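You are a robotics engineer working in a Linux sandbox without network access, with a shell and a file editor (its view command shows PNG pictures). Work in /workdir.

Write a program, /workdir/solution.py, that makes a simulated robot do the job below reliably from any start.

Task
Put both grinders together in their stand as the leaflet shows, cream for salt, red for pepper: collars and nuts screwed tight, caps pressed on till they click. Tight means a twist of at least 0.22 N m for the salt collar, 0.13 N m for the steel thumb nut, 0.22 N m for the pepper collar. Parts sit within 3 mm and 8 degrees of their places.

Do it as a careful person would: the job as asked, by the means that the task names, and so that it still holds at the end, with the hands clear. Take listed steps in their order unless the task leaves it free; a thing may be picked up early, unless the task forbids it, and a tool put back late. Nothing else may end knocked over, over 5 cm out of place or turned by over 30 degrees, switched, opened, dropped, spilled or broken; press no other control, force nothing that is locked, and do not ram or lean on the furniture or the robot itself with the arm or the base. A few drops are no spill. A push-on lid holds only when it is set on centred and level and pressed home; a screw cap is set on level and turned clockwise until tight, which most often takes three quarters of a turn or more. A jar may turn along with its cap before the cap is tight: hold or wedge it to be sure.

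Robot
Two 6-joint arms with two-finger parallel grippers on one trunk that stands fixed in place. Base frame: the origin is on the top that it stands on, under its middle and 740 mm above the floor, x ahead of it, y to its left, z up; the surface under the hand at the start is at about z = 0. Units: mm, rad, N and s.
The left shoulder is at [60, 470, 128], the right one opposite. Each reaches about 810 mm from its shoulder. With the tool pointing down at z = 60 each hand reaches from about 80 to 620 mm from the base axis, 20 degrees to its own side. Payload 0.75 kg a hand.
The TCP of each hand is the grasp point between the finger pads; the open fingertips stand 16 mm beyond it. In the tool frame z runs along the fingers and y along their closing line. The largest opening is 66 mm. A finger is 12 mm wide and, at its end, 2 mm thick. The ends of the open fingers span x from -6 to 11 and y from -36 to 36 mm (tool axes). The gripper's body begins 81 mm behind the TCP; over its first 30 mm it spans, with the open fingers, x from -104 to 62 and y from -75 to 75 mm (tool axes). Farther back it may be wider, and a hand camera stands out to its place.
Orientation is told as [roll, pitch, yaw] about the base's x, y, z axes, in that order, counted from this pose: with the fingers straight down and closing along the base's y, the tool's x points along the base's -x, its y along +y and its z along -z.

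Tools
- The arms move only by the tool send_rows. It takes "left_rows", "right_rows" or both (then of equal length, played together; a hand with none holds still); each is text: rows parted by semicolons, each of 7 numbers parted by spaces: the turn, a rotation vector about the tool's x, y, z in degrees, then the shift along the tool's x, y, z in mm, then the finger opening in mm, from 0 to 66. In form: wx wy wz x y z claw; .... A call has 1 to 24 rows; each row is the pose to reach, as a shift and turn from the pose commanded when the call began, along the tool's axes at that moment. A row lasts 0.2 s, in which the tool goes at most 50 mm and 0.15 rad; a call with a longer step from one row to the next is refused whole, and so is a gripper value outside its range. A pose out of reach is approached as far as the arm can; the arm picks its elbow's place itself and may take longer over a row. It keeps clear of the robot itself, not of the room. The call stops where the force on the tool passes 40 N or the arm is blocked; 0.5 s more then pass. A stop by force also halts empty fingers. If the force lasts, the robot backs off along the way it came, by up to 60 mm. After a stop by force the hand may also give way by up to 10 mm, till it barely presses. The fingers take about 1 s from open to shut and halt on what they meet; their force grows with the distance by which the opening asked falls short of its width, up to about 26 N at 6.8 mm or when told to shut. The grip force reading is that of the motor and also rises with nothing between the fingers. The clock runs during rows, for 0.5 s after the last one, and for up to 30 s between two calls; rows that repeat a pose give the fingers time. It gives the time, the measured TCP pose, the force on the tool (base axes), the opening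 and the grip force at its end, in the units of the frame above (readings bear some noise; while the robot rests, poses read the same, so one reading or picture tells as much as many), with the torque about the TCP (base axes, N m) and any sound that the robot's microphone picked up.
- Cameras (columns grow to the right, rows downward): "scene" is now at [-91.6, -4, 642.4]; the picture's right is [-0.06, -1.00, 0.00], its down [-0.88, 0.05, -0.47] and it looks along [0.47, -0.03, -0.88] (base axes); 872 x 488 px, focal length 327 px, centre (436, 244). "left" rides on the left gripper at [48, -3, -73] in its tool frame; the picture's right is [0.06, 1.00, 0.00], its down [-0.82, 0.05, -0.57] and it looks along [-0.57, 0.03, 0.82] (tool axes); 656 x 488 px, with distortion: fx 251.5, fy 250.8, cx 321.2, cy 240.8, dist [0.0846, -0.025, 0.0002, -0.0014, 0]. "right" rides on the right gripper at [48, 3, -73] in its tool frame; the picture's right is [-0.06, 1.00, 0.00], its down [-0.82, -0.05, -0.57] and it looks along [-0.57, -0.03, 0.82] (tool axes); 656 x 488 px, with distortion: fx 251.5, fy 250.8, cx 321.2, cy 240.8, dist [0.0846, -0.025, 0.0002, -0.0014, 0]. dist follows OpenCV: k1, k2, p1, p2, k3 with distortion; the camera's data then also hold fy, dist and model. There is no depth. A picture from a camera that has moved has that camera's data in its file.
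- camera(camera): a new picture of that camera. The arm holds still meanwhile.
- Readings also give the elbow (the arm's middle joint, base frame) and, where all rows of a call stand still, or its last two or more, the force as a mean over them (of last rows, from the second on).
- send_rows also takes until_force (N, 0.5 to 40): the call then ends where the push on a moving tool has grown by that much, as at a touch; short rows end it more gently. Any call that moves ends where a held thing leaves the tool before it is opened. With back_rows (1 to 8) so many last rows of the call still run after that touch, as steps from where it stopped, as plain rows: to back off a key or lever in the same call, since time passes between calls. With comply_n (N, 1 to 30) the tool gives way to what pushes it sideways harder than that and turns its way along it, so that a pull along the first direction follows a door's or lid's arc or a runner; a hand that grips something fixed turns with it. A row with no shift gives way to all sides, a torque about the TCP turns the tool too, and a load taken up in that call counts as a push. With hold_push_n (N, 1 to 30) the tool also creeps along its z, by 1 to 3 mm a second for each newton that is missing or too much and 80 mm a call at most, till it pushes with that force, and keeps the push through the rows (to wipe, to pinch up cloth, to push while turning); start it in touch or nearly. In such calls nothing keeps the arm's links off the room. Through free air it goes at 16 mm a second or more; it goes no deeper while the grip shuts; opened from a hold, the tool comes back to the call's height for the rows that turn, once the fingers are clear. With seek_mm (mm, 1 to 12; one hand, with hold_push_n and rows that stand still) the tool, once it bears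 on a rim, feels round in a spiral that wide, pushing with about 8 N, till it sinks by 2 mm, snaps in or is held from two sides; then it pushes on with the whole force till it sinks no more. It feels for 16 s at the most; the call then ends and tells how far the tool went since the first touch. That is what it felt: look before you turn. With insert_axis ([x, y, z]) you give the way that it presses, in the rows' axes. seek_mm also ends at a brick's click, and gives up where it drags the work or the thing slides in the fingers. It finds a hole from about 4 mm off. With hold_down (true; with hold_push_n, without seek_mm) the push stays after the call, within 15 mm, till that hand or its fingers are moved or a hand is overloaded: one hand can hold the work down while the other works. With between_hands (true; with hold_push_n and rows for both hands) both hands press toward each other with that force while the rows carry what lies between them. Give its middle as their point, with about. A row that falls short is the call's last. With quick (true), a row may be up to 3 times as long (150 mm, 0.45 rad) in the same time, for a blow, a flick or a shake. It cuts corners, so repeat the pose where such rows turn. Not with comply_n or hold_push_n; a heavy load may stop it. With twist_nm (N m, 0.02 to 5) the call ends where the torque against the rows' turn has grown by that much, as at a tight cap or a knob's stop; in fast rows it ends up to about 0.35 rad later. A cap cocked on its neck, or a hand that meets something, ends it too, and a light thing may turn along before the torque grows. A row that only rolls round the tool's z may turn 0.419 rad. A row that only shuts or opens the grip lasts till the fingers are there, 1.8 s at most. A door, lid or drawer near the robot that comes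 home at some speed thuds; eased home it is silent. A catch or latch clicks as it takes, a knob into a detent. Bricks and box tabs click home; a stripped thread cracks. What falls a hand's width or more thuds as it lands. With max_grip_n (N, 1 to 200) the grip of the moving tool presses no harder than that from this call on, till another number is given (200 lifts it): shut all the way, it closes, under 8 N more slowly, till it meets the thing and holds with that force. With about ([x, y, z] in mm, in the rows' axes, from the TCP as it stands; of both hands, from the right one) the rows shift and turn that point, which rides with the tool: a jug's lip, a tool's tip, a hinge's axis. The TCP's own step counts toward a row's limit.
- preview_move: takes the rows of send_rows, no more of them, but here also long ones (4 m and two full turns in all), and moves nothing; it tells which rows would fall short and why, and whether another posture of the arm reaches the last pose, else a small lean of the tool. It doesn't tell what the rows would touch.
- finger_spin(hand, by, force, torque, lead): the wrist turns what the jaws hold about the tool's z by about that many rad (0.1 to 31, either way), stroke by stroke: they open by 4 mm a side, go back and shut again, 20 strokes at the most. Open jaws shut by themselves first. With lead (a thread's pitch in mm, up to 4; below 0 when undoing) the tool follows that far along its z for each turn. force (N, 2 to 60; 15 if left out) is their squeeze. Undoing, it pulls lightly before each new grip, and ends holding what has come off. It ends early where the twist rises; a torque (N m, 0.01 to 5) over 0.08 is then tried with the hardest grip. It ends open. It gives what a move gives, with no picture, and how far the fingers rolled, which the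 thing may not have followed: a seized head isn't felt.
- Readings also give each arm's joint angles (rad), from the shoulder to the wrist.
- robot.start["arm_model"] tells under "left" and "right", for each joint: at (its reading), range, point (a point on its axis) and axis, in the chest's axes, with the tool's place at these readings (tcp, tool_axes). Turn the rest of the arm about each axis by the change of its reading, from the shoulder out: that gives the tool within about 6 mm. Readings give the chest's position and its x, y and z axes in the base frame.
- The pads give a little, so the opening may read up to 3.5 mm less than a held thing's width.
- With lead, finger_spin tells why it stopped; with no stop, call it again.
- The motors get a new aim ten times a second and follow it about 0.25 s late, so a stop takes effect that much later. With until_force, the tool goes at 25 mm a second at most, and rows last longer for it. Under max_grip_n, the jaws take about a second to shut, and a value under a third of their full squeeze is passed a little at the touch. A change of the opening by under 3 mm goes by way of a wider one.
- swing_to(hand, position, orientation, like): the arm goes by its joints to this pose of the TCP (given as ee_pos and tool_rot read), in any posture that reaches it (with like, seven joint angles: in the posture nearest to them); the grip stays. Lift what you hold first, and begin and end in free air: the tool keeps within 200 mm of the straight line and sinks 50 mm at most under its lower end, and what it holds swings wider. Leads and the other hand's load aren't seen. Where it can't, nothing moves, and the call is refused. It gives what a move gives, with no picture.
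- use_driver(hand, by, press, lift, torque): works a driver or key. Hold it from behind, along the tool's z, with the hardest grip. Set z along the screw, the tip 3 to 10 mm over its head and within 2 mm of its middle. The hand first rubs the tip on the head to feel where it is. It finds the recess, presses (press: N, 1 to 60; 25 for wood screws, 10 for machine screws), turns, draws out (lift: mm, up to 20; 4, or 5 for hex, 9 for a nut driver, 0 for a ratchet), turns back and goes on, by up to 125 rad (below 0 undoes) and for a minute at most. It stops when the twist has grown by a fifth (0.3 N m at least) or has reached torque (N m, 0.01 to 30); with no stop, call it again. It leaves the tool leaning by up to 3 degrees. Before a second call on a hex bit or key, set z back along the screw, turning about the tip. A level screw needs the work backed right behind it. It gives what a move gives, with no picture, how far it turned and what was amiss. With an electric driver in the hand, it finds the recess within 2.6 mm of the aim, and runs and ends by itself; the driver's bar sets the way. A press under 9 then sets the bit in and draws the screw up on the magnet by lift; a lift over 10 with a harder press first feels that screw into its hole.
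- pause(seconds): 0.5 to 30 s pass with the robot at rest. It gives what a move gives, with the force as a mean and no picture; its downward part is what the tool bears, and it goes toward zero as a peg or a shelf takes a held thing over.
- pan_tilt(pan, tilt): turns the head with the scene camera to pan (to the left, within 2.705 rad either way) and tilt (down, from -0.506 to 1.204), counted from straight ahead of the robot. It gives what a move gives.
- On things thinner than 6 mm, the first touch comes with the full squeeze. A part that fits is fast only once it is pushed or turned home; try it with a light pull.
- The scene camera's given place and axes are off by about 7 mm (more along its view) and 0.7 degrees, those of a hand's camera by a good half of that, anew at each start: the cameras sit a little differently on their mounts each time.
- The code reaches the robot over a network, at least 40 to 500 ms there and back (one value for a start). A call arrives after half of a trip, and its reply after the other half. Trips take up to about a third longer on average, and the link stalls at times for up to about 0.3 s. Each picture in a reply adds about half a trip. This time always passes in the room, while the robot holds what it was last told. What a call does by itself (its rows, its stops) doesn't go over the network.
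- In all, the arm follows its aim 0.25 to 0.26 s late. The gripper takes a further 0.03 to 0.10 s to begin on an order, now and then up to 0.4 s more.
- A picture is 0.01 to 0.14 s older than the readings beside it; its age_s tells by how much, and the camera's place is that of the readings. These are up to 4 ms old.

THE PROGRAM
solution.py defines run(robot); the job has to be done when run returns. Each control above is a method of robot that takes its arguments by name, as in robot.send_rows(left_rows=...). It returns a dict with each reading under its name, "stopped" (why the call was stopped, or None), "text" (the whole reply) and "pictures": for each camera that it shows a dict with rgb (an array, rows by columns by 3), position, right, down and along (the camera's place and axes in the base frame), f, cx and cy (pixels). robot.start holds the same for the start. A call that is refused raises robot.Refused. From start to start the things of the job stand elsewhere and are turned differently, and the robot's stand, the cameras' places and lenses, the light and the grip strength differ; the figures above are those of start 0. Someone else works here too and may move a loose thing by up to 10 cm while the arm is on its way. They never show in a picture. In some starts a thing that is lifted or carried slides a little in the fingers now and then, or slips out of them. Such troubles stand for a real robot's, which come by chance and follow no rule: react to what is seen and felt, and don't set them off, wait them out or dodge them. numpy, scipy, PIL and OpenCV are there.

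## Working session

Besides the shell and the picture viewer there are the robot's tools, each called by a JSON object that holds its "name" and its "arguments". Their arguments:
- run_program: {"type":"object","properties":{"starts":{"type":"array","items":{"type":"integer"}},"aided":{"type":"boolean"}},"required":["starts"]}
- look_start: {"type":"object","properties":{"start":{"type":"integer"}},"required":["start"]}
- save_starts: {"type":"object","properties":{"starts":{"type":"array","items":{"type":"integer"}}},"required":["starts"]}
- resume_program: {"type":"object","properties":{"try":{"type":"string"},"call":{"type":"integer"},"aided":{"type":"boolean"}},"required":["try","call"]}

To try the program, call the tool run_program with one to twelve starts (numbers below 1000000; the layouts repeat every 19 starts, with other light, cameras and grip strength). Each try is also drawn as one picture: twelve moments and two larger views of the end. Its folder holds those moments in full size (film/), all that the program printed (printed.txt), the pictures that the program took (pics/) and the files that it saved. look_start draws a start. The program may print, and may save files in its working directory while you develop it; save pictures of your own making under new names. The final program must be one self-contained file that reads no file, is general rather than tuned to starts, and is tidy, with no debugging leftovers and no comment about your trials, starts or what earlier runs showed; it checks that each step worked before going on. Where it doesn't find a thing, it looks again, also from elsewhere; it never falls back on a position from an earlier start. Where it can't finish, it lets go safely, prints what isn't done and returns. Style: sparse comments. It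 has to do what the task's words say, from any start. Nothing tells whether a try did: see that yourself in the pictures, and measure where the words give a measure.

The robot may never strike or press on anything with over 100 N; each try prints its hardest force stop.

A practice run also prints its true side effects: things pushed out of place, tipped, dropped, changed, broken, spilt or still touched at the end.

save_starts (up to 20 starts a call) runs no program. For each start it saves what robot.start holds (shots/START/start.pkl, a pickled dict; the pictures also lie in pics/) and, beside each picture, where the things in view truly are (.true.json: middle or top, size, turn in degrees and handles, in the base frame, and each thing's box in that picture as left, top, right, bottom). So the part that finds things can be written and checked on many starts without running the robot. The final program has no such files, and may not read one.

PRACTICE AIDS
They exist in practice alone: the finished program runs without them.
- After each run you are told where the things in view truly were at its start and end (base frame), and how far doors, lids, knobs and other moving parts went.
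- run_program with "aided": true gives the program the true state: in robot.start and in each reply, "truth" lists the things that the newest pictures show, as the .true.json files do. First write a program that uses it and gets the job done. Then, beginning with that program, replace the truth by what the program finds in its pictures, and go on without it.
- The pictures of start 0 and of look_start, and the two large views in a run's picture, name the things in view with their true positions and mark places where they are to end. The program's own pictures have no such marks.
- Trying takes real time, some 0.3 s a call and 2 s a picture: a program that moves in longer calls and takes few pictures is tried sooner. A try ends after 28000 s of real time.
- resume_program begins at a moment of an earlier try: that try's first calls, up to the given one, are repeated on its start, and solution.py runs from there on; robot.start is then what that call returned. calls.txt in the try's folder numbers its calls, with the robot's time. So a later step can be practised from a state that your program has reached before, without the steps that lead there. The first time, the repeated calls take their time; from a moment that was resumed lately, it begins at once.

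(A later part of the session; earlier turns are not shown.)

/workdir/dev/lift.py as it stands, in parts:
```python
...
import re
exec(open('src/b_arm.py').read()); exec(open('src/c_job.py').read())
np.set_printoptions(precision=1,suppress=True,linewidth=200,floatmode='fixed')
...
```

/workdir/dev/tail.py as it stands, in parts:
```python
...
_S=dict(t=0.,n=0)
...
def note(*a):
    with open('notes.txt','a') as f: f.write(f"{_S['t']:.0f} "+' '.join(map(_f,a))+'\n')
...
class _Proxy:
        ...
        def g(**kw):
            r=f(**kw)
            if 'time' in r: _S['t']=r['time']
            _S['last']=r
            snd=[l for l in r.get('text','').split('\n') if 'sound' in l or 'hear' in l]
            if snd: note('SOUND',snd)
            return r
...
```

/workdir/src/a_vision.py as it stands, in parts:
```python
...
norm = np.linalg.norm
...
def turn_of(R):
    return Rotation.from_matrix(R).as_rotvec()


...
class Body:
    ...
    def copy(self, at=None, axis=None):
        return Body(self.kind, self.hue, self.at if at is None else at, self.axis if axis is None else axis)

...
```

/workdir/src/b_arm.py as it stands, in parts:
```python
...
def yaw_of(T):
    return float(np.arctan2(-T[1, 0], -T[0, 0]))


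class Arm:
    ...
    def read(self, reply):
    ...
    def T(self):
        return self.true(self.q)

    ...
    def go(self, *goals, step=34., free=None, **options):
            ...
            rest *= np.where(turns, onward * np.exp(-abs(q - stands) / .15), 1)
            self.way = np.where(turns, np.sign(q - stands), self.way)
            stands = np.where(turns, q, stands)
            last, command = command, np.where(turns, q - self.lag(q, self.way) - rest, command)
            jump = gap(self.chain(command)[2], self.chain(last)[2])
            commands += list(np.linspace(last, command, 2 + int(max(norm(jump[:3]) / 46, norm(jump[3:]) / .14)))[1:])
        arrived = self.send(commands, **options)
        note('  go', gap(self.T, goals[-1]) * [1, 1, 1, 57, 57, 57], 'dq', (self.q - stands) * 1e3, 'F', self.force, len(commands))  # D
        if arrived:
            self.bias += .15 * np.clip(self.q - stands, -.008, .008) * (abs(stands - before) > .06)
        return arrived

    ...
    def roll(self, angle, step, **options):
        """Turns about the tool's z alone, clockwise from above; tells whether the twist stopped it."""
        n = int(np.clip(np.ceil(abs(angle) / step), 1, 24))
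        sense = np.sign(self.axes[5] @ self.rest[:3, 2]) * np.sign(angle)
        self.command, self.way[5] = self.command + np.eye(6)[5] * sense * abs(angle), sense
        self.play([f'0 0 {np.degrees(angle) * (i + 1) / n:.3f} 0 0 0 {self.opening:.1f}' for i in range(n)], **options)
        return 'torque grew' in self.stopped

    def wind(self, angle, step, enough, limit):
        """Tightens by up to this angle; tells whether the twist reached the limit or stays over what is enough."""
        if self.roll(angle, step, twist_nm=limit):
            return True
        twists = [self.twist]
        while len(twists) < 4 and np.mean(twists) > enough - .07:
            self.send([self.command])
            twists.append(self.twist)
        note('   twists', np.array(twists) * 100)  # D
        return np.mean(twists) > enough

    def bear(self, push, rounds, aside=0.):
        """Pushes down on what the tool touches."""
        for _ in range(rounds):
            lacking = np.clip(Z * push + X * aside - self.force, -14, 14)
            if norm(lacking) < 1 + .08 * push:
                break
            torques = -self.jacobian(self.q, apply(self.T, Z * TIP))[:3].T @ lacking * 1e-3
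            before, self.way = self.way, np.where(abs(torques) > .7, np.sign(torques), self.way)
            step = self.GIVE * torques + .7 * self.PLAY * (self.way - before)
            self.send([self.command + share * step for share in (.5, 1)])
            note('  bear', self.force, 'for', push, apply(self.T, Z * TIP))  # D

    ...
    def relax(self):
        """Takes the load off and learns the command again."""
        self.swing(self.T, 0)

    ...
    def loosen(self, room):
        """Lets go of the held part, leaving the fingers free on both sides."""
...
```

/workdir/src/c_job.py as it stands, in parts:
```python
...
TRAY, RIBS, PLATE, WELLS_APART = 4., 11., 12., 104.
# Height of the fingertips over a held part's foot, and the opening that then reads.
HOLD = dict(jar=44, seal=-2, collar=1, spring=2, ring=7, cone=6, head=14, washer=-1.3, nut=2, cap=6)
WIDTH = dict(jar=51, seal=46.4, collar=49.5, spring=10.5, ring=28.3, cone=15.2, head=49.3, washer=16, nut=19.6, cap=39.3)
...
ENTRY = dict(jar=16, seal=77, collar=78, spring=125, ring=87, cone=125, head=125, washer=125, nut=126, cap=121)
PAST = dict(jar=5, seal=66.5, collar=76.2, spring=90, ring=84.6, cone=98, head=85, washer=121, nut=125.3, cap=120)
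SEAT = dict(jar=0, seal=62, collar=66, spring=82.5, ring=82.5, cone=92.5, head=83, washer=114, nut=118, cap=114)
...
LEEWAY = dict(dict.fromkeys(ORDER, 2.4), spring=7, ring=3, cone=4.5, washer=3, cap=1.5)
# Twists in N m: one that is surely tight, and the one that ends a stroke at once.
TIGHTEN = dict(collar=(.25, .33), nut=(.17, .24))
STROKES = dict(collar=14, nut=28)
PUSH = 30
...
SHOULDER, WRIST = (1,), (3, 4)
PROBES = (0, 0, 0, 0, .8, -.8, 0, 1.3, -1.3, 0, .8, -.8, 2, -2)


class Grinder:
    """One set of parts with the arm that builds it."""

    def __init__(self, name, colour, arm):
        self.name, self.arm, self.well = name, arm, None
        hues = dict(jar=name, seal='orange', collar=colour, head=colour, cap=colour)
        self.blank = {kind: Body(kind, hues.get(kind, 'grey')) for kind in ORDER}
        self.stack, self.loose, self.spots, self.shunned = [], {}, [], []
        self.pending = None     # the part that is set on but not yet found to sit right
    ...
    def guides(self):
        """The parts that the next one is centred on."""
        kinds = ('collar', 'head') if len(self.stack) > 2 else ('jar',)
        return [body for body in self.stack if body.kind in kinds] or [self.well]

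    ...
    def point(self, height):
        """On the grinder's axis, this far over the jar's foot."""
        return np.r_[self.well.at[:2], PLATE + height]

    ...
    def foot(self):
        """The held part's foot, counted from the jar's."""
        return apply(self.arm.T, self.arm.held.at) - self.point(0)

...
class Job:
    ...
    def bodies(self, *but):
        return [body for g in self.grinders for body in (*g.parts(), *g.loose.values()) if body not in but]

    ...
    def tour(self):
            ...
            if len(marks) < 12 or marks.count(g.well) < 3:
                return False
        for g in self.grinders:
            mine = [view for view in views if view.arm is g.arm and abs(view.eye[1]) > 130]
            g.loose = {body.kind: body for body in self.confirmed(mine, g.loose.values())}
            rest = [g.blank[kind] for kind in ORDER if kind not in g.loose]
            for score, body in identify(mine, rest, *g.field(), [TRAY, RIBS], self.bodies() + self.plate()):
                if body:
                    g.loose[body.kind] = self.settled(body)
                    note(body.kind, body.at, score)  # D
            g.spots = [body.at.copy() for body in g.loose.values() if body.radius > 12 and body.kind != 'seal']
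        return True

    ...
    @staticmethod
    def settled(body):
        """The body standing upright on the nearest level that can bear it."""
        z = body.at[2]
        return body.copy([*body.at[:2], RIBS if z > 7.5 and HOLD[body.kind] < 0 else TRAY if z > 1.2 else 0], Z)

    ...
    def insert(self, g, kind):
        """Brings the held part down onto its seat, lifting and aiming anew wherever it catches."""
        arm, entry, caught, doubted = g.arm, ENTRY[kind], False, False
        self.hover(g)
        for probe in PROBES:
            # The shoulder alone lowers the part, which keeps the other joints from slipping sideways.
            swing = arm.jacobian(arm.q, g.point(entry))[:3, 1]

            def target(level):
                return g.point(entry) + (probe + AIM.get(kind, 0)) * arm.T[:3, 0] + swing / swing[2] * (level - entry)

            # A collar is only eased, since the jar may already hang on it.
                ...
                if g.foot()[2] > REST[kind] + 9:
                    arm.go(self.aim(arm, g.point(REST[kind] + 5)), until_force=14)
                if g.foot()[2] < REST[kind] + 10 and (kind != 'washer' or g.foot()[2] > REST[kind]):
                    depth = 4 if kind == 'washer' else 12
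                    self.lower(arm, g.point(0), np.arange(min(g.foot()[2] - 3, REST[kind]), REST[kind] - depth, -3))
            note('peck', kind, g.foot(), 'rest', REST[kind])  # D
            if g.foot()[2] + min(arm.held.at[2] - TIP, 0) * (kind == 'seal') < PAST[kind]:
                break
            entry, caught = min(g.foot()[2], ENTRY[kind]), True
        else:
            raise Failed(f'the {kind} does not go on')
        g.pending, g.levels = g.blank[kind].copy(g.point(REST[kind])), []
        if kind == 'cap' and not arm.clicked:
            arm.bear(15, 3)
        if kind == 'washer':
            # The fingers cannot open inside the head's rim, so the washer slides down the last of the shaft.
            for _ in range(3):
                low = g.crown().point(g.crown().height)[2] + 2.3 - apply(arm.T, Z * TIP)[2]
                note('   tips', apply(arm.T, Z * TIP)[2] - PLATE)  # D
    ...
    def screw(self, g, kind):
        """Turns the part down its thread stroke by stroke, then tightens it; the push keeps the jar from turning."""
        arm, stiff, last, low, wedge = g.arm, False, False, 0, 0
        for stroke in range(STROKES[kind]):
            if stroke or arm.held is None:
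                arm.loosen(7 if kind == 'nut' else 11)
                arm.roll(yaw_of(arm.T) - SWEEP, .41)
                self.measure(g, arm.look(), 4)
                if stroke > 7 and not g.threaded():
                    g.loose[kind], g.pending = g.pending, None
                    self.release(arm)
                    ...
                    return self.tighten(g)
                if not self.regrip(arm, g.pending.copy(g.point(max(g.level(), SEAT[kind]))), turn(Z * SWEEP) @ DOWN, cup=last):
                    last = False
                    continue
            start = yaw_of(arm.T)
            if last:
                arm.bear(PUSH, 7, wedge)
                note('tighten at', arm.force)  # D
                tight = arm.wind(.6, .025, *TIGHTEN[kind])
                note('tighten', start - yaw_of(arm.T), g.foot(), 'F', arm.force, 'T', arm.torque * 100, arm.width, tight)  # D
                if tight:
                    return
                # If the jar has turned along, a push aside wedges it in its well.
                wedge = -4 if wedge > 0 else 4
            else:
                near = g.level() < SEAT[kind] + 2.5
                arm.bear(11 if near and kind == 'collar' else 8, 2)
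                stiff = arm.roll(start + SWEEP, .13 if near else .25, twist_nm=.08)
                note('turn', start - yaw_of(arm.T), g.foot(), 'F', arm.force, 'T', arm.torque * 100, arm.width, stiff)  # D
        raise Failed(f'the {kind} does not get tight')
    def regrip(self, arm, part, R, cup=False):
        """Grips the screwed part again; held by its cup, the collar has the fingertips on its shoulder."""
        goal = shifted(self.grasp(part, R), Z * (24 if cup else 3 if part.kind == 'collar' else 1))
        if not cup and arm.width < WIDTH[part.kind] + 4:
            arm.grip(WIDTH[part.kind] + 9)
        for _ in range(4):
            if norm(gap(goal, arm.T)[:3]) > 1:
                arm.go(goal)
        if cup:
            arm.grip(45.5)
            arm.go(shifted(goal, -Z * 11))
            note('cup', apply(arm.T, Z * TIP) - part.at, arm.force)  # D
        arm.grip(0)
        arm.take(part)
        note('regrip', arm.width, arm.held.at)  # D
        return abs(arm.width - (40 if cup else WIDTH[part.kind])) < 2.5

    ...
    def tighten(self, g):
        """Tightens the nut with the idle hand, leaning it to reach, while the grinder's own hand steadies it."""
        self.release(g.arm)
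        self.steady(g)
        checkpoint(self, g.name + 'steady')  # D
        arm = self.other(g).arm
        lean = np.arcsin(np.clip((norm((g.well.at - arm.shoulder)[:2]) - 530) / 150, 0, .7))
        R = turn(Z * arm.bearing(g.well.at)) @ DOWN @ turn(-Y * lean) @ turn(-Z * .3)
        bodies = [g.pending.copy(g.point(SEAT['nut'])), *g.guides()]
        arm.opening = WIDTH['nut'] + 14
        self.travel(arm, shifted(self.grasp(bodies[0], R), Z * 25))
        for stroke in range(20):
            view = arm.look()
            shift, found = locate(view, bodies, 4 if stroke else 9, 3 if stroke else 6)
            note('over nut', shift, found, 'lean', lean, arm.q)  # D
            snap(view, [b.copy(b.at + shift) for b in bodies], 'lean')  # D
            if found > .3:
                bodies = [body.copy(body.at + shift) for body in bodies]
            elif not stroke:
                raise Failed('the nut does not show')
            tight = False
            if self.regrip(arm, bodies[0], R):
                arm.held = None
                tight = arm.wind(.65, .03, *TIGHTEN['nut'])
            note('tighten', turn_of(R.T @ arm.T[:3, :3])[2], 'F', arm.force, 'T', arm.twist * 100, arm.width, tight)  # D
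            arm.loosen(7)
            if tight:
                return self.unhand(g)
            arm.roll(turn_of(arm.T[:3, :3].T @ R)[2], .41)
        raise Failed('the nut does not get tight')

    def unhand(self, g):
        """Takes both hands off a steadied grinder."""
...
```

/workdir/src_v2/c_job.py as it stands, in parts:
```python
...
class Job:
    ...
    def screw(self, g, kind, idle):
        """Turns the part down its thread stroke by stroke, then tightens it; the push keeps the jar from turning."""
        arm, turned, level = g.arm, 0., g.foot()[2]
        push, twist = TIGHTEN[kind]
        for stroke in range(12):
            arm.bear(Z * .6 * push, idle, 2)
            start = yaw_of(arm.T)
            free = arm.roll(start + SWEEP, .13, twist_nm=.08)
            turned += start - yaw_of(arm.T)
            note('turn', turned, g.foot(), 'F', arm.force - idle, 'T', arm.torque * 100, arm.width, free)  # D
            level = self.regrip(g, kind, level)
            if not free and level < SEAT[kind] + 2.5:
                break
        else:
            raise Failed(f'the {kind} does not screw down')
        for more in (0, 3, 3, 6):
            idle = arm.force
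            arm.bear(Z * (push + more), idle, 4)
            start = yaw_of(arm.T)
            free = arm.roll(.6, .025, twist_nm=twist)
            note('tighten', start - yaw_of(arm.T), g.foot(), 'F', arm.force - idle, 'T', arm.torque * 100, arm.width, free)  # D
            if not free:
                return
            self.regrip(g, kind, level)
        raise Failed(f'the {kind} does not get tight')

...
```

View /workdir/runs/024_start58/film.png

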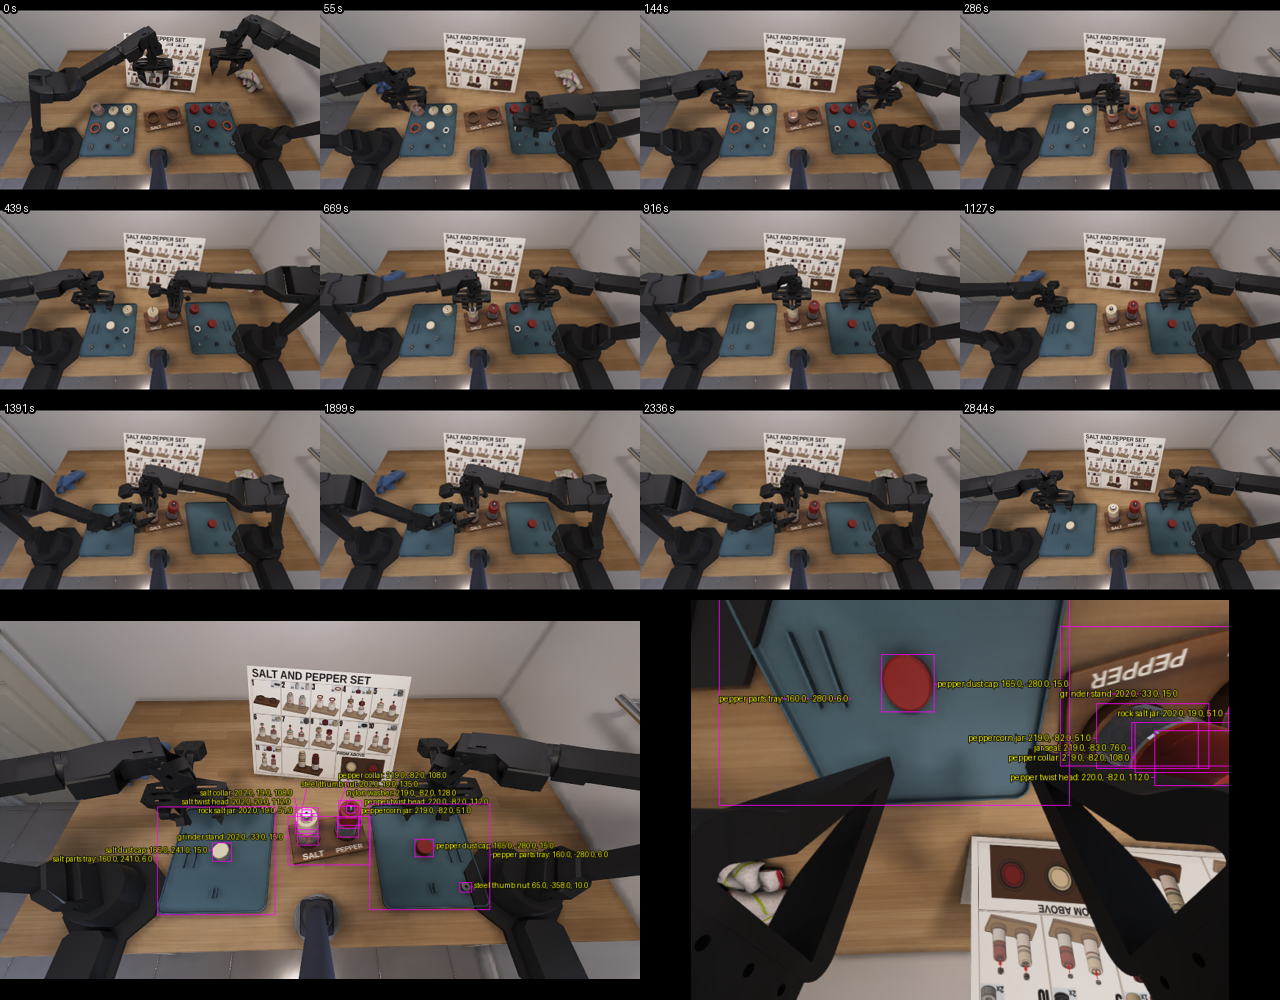

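```bash
cd /workdir; rm -rf src_v6; cp -r src src_v6; python3 - <<'E'
import re
def sub(f,a,b,n=1):
    s=open(f).read(); assert s.count(a)==n,(a,s.count(a)); open(f,'w').write(s.replace(a,b))
B,C='src/b_arm.py','src/c_job.py'
s=open(B).read()
i,j=s.index('    def wind('),s.index('    def bear(')
open(B,'w').write(s[:i]+'''    def wind(self, angle, step, needed):
        """Tightens by up to this angle, or till the twist is well over what is needed; returns the twist."""
        limit = needed + .11
        return limit if self.roll(angle, step, twist_nm=limit) else self.twist

'''+s[j:])
sub(B,'''        if arrived:
            self.bias +=''','''        if arrived and abs(self.q - stands).max() > .02 and norm(self.force) < 6:
            # The robot has cut a row short, so its command is no longer known.
            note('ADRIFT', (self.q - stands) * 1e3, _S['last']['text'][:300].replace('\\n', ' | '))  # D
            self.relax()
        elif arrived:
            self.bias +=''')
sub(C,'''# Twists in N m: one that is surely tight, and the one that ends a stroke at once.
TIGHTEN = dict(collar=(.25, .33), nut=(.17, .24))
''','''# The twist in N m at which a screwed part counts as tight.
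TIGHTEN = dict(collar=.22, nut=.13)
''')
sub(C,'''class Grinder:''','''def proven(twists, needed):
    """Whether the noisy twists of the last strokes show that the needed one was passed."""
    return twists[-1] > needed + .07 or sum(twists[-2:]) / 2 > needed + .03


class Grinder:''')
sub(C,'''        arm, stiff, last, low, wedge = g.arm, False, False, 0, 0''','''        arm, stiff, last, low, wedge, twists = g.arm, False, False, 0, 0, []''')
sub(C,'''                tight = arm.wind(.6, .025, *TIGHTEN[kind])
                note('tighten', start - yaw_of(arm.T), g.foot(), 'F', arm.force, 'T', arm.torque * 100, arm.width, tight)  # D
                if tight:
''','''                twists.append(arm.wind(.6, .025, TIGHTEN[kind]))
                note('tighten', start - yaw_of(arm.T), g.foot(), 'F', arm.force, 'T', arm.torque * 100, arm.width, np.array(twists) * 100)  # D
                if proven(twists, TIGHTEN[kind]):
''')
sub(C,'''        bodies = [g.pending.copy(g.point(SEAT['nut'])), *g.guides()]
''','''        bodies, twists = [g.pending.copy(g.point(SEAT['nut'])), *g.guides()], [0]
''')
sub(C,'''            tight = False
            if self.regrip(arm, bodies[0], R):
                arm.held = None
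                tight = arm.wind(.65, .03, *TIGHTEN['nut'])
            note('tighten', turn_of(R.T @ arm.T[:3, :3])[2], 'F', arm.force, 'T', arm.twist * 100, arm.width, tight)  # D
            arm.loosen(7)
            if tight:
                return self.unhand(g)
''','''            # In the middle of the pads the nut is not squeezed out when they slip.
            if self.regrip(arm, bodies[0].copy(bodies[0].at - 2.5 * R[:, 0]), R):
                arm.held = None
                twists.append(arm.wind(.65, .03, TIGHTEN['nut']))
            note('tighten', turn_of(R.T @ arm.T[:3, :3])[2], 'F', arm.force, 'T', arm.twist * 100, arm.width, np.array(twists) * 100)  # D
            arm.loosen(max(WIDTH['nut'] - arm.width, 0) + 7)
            if proven(twists, TIGHTEN['nut']):
                return self.unhand(g)
''')
sub(C,'''        for stroke in range(20):
            view''','''        for stroke in range(12):
            view''')
sub(C,"HOLD = dict(jar=44, seal=-2, collar=1,","HOLD = dict(jar=44, seal=-2, collar=2.5,")
sub(C,"Z * (24 if cup else 3 if part.kind == 'collar' else 1))","Z * (22.5 if cup else 1.5 if part.kind == 'collar' else 1))")
sub(C,'''                    g.loose[body.kind] = self.settled(body)
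''','''                    g.loose[body.kind] = self.settled(body, TRAY)
''')
sub(C,'''    def settled(body):
        """The body standing upright on the nearest level that can bear it."""
        z = body.at[2]
''','''    def settled(body, lowest=0):
        """The body standing upright on the nearest level that can bear it."""
        z = max(body.at[2], lowest)
''')
sub(C,'''        arm, entry, caught, doubted = g.arm, ENTRY[kind], False, False
''','''        arm, entry, caught, doubted, highest = g.arm, ENTRY[kind], False, False, 0
''')
sub(C,'''                break
            entry, caught = min(g.foot()[2], ENTRY[kind]), True
''','''                break
            # The nut's thread begins so little under the shaft's tip that a catch on the tip is the better gauge.
            if kind == 'nut' and arm.T[2, 3] < highest - 1.8 and g.foot()[2] < PAST[kind] + 3:
                break
            entry, caught, highest = min(g.foot()[2], ENTRY[kind]), True, max(highest, arm.T[2, 3])
''')
sub(C,"PROBES = (0, 0, 0, 0, .8, -.8, 0, 1.3, -1.3, 0, .8, -.8, 2, -2)","PROBES = (0, 0, 0, .8, -.8, 1.4, 0, -1.4, 0, 2, 0, -2, .8, -.8)")
E
grep -v -E "preview|  bear|  go" runs/024_start69/notes.txt | sed -n '/pick pepper jar/,/CK pepperjar/p' | cut -c1-170 | head -100
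```

```text
112 pick pepper jar [ 245.3 -357.8    4.0] [-0.4  0.1  0.1] 0.70 yaw -0.00 lean 0.00
117 gripped 50.90 miss [-0.7 -0.5 -0.0] seen [0.1 0.1 0.1] in hand [ 1.9 -0.0 60.0] 0.81
120 inspect far 50.90 in hand [ 1.7 -0.0 59.9] ax[0.2 0.1] 0.70 target [ 0.1 -0.3 -0.2] 0.63
123 inspect near 50.90 in hand [ 1.8 -0.2 60.0] ax[0.2 0.2] 0.72 target [2.4 1.1 0.0] 0.39
123    off [-1.6 -0.8  0.0] 19.60 probe 0
124    off [-0.4 -0.9  0.0] 19.45 probe 0
125    off [-0.3 -0.8  0.0] 19.35 probe 0
127    foot [ 0.1  0.7 17.5] for 13 F 6.70
127 peck jar [ 0.1  0.7 17.5] rest 0
129 inspect near 50.90 in hand [ 1.8 -0.2 60.0] ax[0.2 0.2] 0.72 target [ 2.3  0.5 -0.0] 0.46
129    off [-1.6 -0.7  0.0] 19.34 probe 0
130    off [-0.8 -0.4  0.0] 18.96 probe 0
131    off [0.8 0.5 0.0] 18.94 probe 0
133    foot [ 0.5  0.4 18.4] for 13 F 7.90
133 peck jar [ 0.5  0.4 18.4] rest 0
135 inspect near 50.90 in hand [ 1.7 -0.2 60.0] ax[0.2 0.2] 0.72 target [2.8 0.1 0.0] 0.33
135    off [0.7 0.1 0.0] 21.35 probe 0
136    off [-0.1 -0.9  0.0] 21.10 probe 0
137    off [-0.0 -0.9  0.0] 21.17 probe 0
139    foot [ 0.6  2.6 18.2] for 13 F 6.50
139 peck jar [ 0.6  2.6 18.2] rest 0
141 inspect near 50.90 in hand [ 1.7 -0.2 60.0] ax[0.3 0.2] 0.72 target [ 2.6 -0.4  0.0] 0.29
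141    off [1.3 0.1 0.0] 21.12 probe 0
142    off [ 0.2 -1.0  0.0] 21.94 probe 0
143    off [-1.2  0.5  0.0] 22.03 probe 0
145    foot [ 0.8  2.0 18.1] for 13 F 8.00
145 peck jar [ 0.8  2.0 18.1] rest 0
147 inspect near 50.90 in hand [ 1.7 -0.3 60.0] ax[0.3 0.2] 0.72 target [2.3 1.3 0.0] 0.41
147    off [-1.2 -1.0 -0.0] 21.44 probe 0.80
148    off [-0.7 -0.4  0.0] 22.06 probe 0.80
149    off [-0.6 -0.5  0.0] 22.16 probe 0.80
151    foot [ 0.2  1.0 18.2] for 13 F 8.20
151 peck jar [ 0.2  1.0 18.2] rest 0
153 inspect near 50.90 in hand [ 1.6 -0.2 60.0] ax[0.3 0.2] 0.73 target [3.1 0.6 0.0] 0.40
153    off [-2.4 -0.6  0.0] 18.93 probe -0.80
155    off [-1.3  0.2 -0.0] 19.03 probe -0.80
156    off [ 0.2 -0.2 -0.0] 19.18 probe -0.80
156    foot [ 1.6 -0.1 18.0] for 13 F 8.30
156 peck jar [ 1.6 -0.1 18.0] rest 0
158 inspect near 50.90 in hand [ 1.6 -0.2 60.0] ax[0.3 0.2] 0.73 target [3.4 1.7 0.0] 0.35
158    off [-2.2 -1.3  0.0] 22.30 probe 0
160    off [-1.3 -1.0  0.0] 22.89 probe 0
160    off [ 0.7 -0.2  0.0] 22.94 probe 0
163    foot [ 0.6  1.1 18.1] for 13 F 9.10
163 peck jar [ 0.6  1.1 18.1] rest 0
165 inspect near 50.90 in hand [ 1.6 -0.2 60.0] ax[0.3 0.2] 0.73 target [-0.0  1.4 -0.0] 0.36
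165    off [-0.1 -0.3 -0.0] 17.91 probe 1.30
166    foot [-1.7 -0.2 18.3] for 13 F 9.30
166 peck jar [-1.7 -0.2 18.3] rest 0
168 inspect near 50.90 in hand [ 1.6 -0.2 60.0] ax[0.3 0.2] 0.73 target [3.8 1.6 0.0] 0.33
168    off [0.5 0.5 0.0] 21.45 probe -1.30
169    off [-0.8 -0.9  0.0] 21.83 probe -1.30
170    off [ 0.8  0.0 -0.0] 21.84 probe -1.30
172    foot [ 1.7  0.2 18.4] for 13 F 8.50
172 peck jar [ 1.7  0.2 18.4] rest 0
174 inspect near 50.90 in hand [ 1.6 -0.2 60.0] ax[0.3 0.2] 0.73 target [1.8 1.0 0.0] 0.35
174    off [-0.1  0.0  0.0] 20.76 probe 0
175    foot [-1.1 -0.1 18.3] for 13 F 7.30
175 peck jar [-1.1 -0.1 18.3] rest 0
177 inspect near 50.90 in hand [ 1.6 -0.2 60.0] ax[0.3 0.2] 0.72 target [2.9 0.9 0.0] 0.33
177    off [ 1.5 -0.4 -0.0] 22.36 probe 0.80
178    off [ 0.6 -0.5 -0.0] 22.80 probe 0.80
179    off [-1.7  0.2 -0.0] 23.03 probe 0.80
181    foot [ 0.6  0.9 18.4] for 13 F 7.40
181 peck jar [ 0.6  0.9 18.4] rest 0
184 inspect near 50.90 in hand [ 1.6 -0.2 60.0] ax[0.3 0.2] 0.73 target [3.5 0.8 0.0] 0.35
184    off [ 0.8 -0.2  0.0] 20.89 probe -0.80
185    off [-0.1 -0.6  0.0] 21.42 probe -0.80
186    foot [-0.7  0.5 18.5] for 13 F 7.50
186 peck jar [-0.7  0.5 18.5] rest 0
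188 inspect near 50.90 in hand [ 1.5 -0.2 60.0] ax[0.4 0.2] 0.74 target [0.7 2.0 0.0] 0.34
188    off [ 0.5  0.8 -0.0] 22.10 probe 2
189    off [-0.7 -0.2 -0.0] 21.86 probe 2
190    off [ 0.3  0.5 -0.0] 21.88 probe 2
191    foot [-1.4  1.7 18.2] for 13 F 6.90
191 peck jar [-1.4  1.7 18.2] rest 0
193 inspect near 50.90 in hand [ 1.5 -0.2 60.0] ax[0.5 0.2] 0.74 target [-2.4 -1.2 -0.0] 0.13
196 inspect far 50.90 in hand [ 1.5 -0.0 59.9] ax[0.5 0.1] 0.68 target [-13.2  -6.3  -0.2] 0.65
197 MISHAP the jar does not go on
204    foot [-0.5 -0.5  1.0] for 2 F -0.20
205    foot [-0.1 -0.5  0.8] for -1 F 9.10
205 set down [ 245.3 -358.2    4.8] [ 245.3 -357.8    4.0] yaw 0.00 0
209 pick pepper jar [ 245.3 -358.2    4.0] [ 0.9  0.6 -0.0] 0.69 yaw -0.00 lean 0.00
215 gripped 50.90 miss [ 0.1 -1.4 -1.5] seen [-0.3 -1.4  0.1] in hand [ 2.7  0.0 59.0] 0.80
218 inspect far 50.90 in hand [ 2.5  0.1 58.8] ax[ 0.2 -0.1] 0.70 target [ 0.1 -0.0 -0.2] 0.65
221 inspect near 50.90 in hand [ 2.6 -0.1 58.9] ax[ 0.1 -0.0] 0.72 target [-0.8 -1.0  0.0] 0.40
221    off [1.6 0.7 0.0] 20.24 probe 0
222    off [-0.8 -0.1  0.0] 20.11 probe 0
223    off [0.8 0.1 0.0] 19.82 probe 0
225    foot [-0.2 -0.4 15.4] for 13 F 2.60
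226    foot [-0.7 -0.4  8.5] for 9 F -0.20
227    foot [0.6 0.7 0.3] for 0 F 0.80
228    foot [0.6 0.7 0.2] for -3 F 4.30
229    foot [0.6 0.9 0.3] for -6 F 17.80
229 peck jar [0.6 0.9 0.3] rest 0
233 measure pepper jar [ 0.2 -0.1 -1.1] ax[0.0 0.1] 0.57 group 0.50 [ 0.8  0.8 -3.2] seat 0
236 CK pepperjar
```

```bash
cd /workdir; ls; wc -l src/*; cat dev/build.sh; cat dev/tail.py; cat dev/x6.py; cat dev/x11.py
```

```text
__pycache__
dev
pics
runs
shots
solution.py
src
src_v1
src_v2
src_v3
src_v4
src_v5
src_v6
start0
  410 src/a_vision.py
  318 src/b_arm.py
  803 src/c_job.py
 1531 total
#!/bin/bash
cd /workdir
(echo "import os; os.environ['OPENBLAS_NUM_THREADS']='1'"; cat src/a_vision.py src/b_arm.py src/c_job.py dev/tail.py dev/$1.py) > solution.py
python3 -m py_compile solution.py


# ---- practice harness ----
import pickle as _pk, time as _tm, glob as _gl, os as _os
np.set_printoptions(precision=1,suppress=True,linewidth=200,floatmode='fixed')
_S=dict(t=0.,n=0)
def _f(x):
    if isinstance(x,(float,np.floating)): return f'{x:.2f}'
    if isinstance(x,np.ndarray) and x.size==3 and abs(norm(x)-1)<1e-6: return 'ax'+str(np.degrees(x[:2]))
    return str(x)
def note(*a):
    with open('notes.txt','a') as f: f.write(f"{_S['t']:.0f} "+' '.join(map(_f,a))+'\n')
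def snap(view,bodies,tag,others=()):
    _S['n']+=1; _os.makedirs('snap',exist_ok=True); name=f"snap/{_S['t']:06.1f}_{_S['n']%100:02d}_{view.arm.name[0] if hasattr(view,'arm') else 's'}_{tag}"
    d={k:v for k,v in view.__dict__.items() if k not in('image','flow','mask','arm')}
    if hasattr(view,'arm'): d['mount']=view.arm.mount
    _pk.dump(dict(view=d,mask=cv2.imencode('.png',view.mask)[1],bodies=[(b.kind,b.hue,b.at,b.axis) for b in bodies],others=[(b.kind,b.hue,b.at,b.axis) for b in others]),open(name+'.pkl','wb'))
def trace(arm,what,n,stopped):
    with open('trace.txt','a') as f: f.write(' '.join([f"{_S['t']:.2f}",arm.name,what,str(n),str(int(bool(stopped)))]+[f'{v:.5f}' for v in (*arm.command,*arm.q,*arm.way,*arm.force,*arm.torque,arm.width)])+'\n')
class _Proxy:
    def __init__(s,r): s._r=r; s.start=r.start; s.Refused=r.Refused
    def __getattr__(s,k):
        f=getattr(s._r,k)
        def g(**kw):
            r=f(**kw)
            if 'time' in r: _S['t']=r['time']
            _S['last']=r
            snd=[l for l in r.get('text','').split('\n') if 'sound' in l or 'hear' in l]
            if snd: note('SOUND',snd)
            return r
        return g
class _P(_pk.Pickler):
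    def persistent_id(s,o):
        if isinstance(o,_Proxy): return 'robot'
        if isinstance(o,type) and globals().get(o.__name__) is o and o.__name__ in('Lab','Job','Grinder','Arm','Body','View'): return o.__name__
class _U(_pk.Unpickler):
    def persistent_load(s,k): return _S['robot'] if k=='robot' else globals()[k]
def checkpoint(job,tag):
    with open(f"ck_{_S['t']:.1f}_{tag}.pkl",'wb') as f: _P(f).dump(job)
    note('CK',tag)
def resumed(robot):
    _S['robot']=r=_Proxy(robot); _S['t']=robot.start.get('time',-1)
    if _S['t']==0: return r,None
    C=[_U(open(f,'rb')).load() for f in _gl.glob('/workdir/runs/0*/ck_*.pkl') if abs(float(f.split('/ck_')[1].split('_')[0])-_S['t'])<.11]
    job=min(C,key=lambda j:sum(norm(g.arm.angles-np.array(robot.start[g.arm.name+'_joint angles'])[Arm.JOINTS]) for g in j.grinders))
    for g in job.grinders:
        for k,v in dict(pending=None,hint=None,posture=None,levels=[]).items(): g.__dict__.setdefault(k,v)
        for k,v in dict(clicked=False,span=0.,shoulder=g.arm.points[1]).items(): g.arm.__dict__.setdefault(k,v)
        g.arm.read(robot.start)
    for g in job.grinders:
        for b in job.bodies()+list(g.blank.values())+[g.arm.held]*(g.arm.held is not None): b.__init__(b.kind,b.hue,b.at,b.axis)
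    return r,job
def run(robot):
    robot,job=resumed(robot)
    try:
        if job is None:
            job=Job(robot); job.survey(); job.grinders[1].arm.grip(66); checkpoint(job,'survey')
        for i,kind in enumerate(ORDER):
            for g in job.grinders:
                if len(g.stack)==i: job.mount(g,kind); checkpoint(job,g.name+kind)
    except Failed as e: print('Stopped:',e); job.withdraw()
    for g in job.grinders: print(g.name,ORDER[len(g.stack):])
class Lab(Job):
    def insert(self,g,kind):
        what=self.plot.pop((g.name,kind),None)
        if what is not None:
            note('LAB believed stand shifted',what)
            for each in self.grinders: each.shift(np.array(what,float))
        super().insert(g,kind)
def run(robot):
    robot,job=resumed(robot)
    try:
        if job is None:
            job=Lab(robot); job.survey(); job.grinders[1].arm.grip(66); checkpoint(job,'survey')
            k=int(abs(robot.start['left_ee_pos'][0]*10)+abs(robot.start['right_ee_pos'][1]*10))%8
            job.plot=[{('salt','jar'):(-70,20)},{('pepper','seal'):(75,-25)},{('salt','cone'):(60,30)},{('pepper','cap'):(-60,-20)},{},{},{},{}][k]
        for i,kind in enumerate(ORDER):
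            for g in job.grinders:
                if len(g.stack)==i: job.mount(g,kind); checkpoint(job,g.name+kind)
    except Failed as e: print('Stopped:',e); job.withdraw()
    for g in job.grinders: print(g.name,ORDER[len(g.stack):])
```

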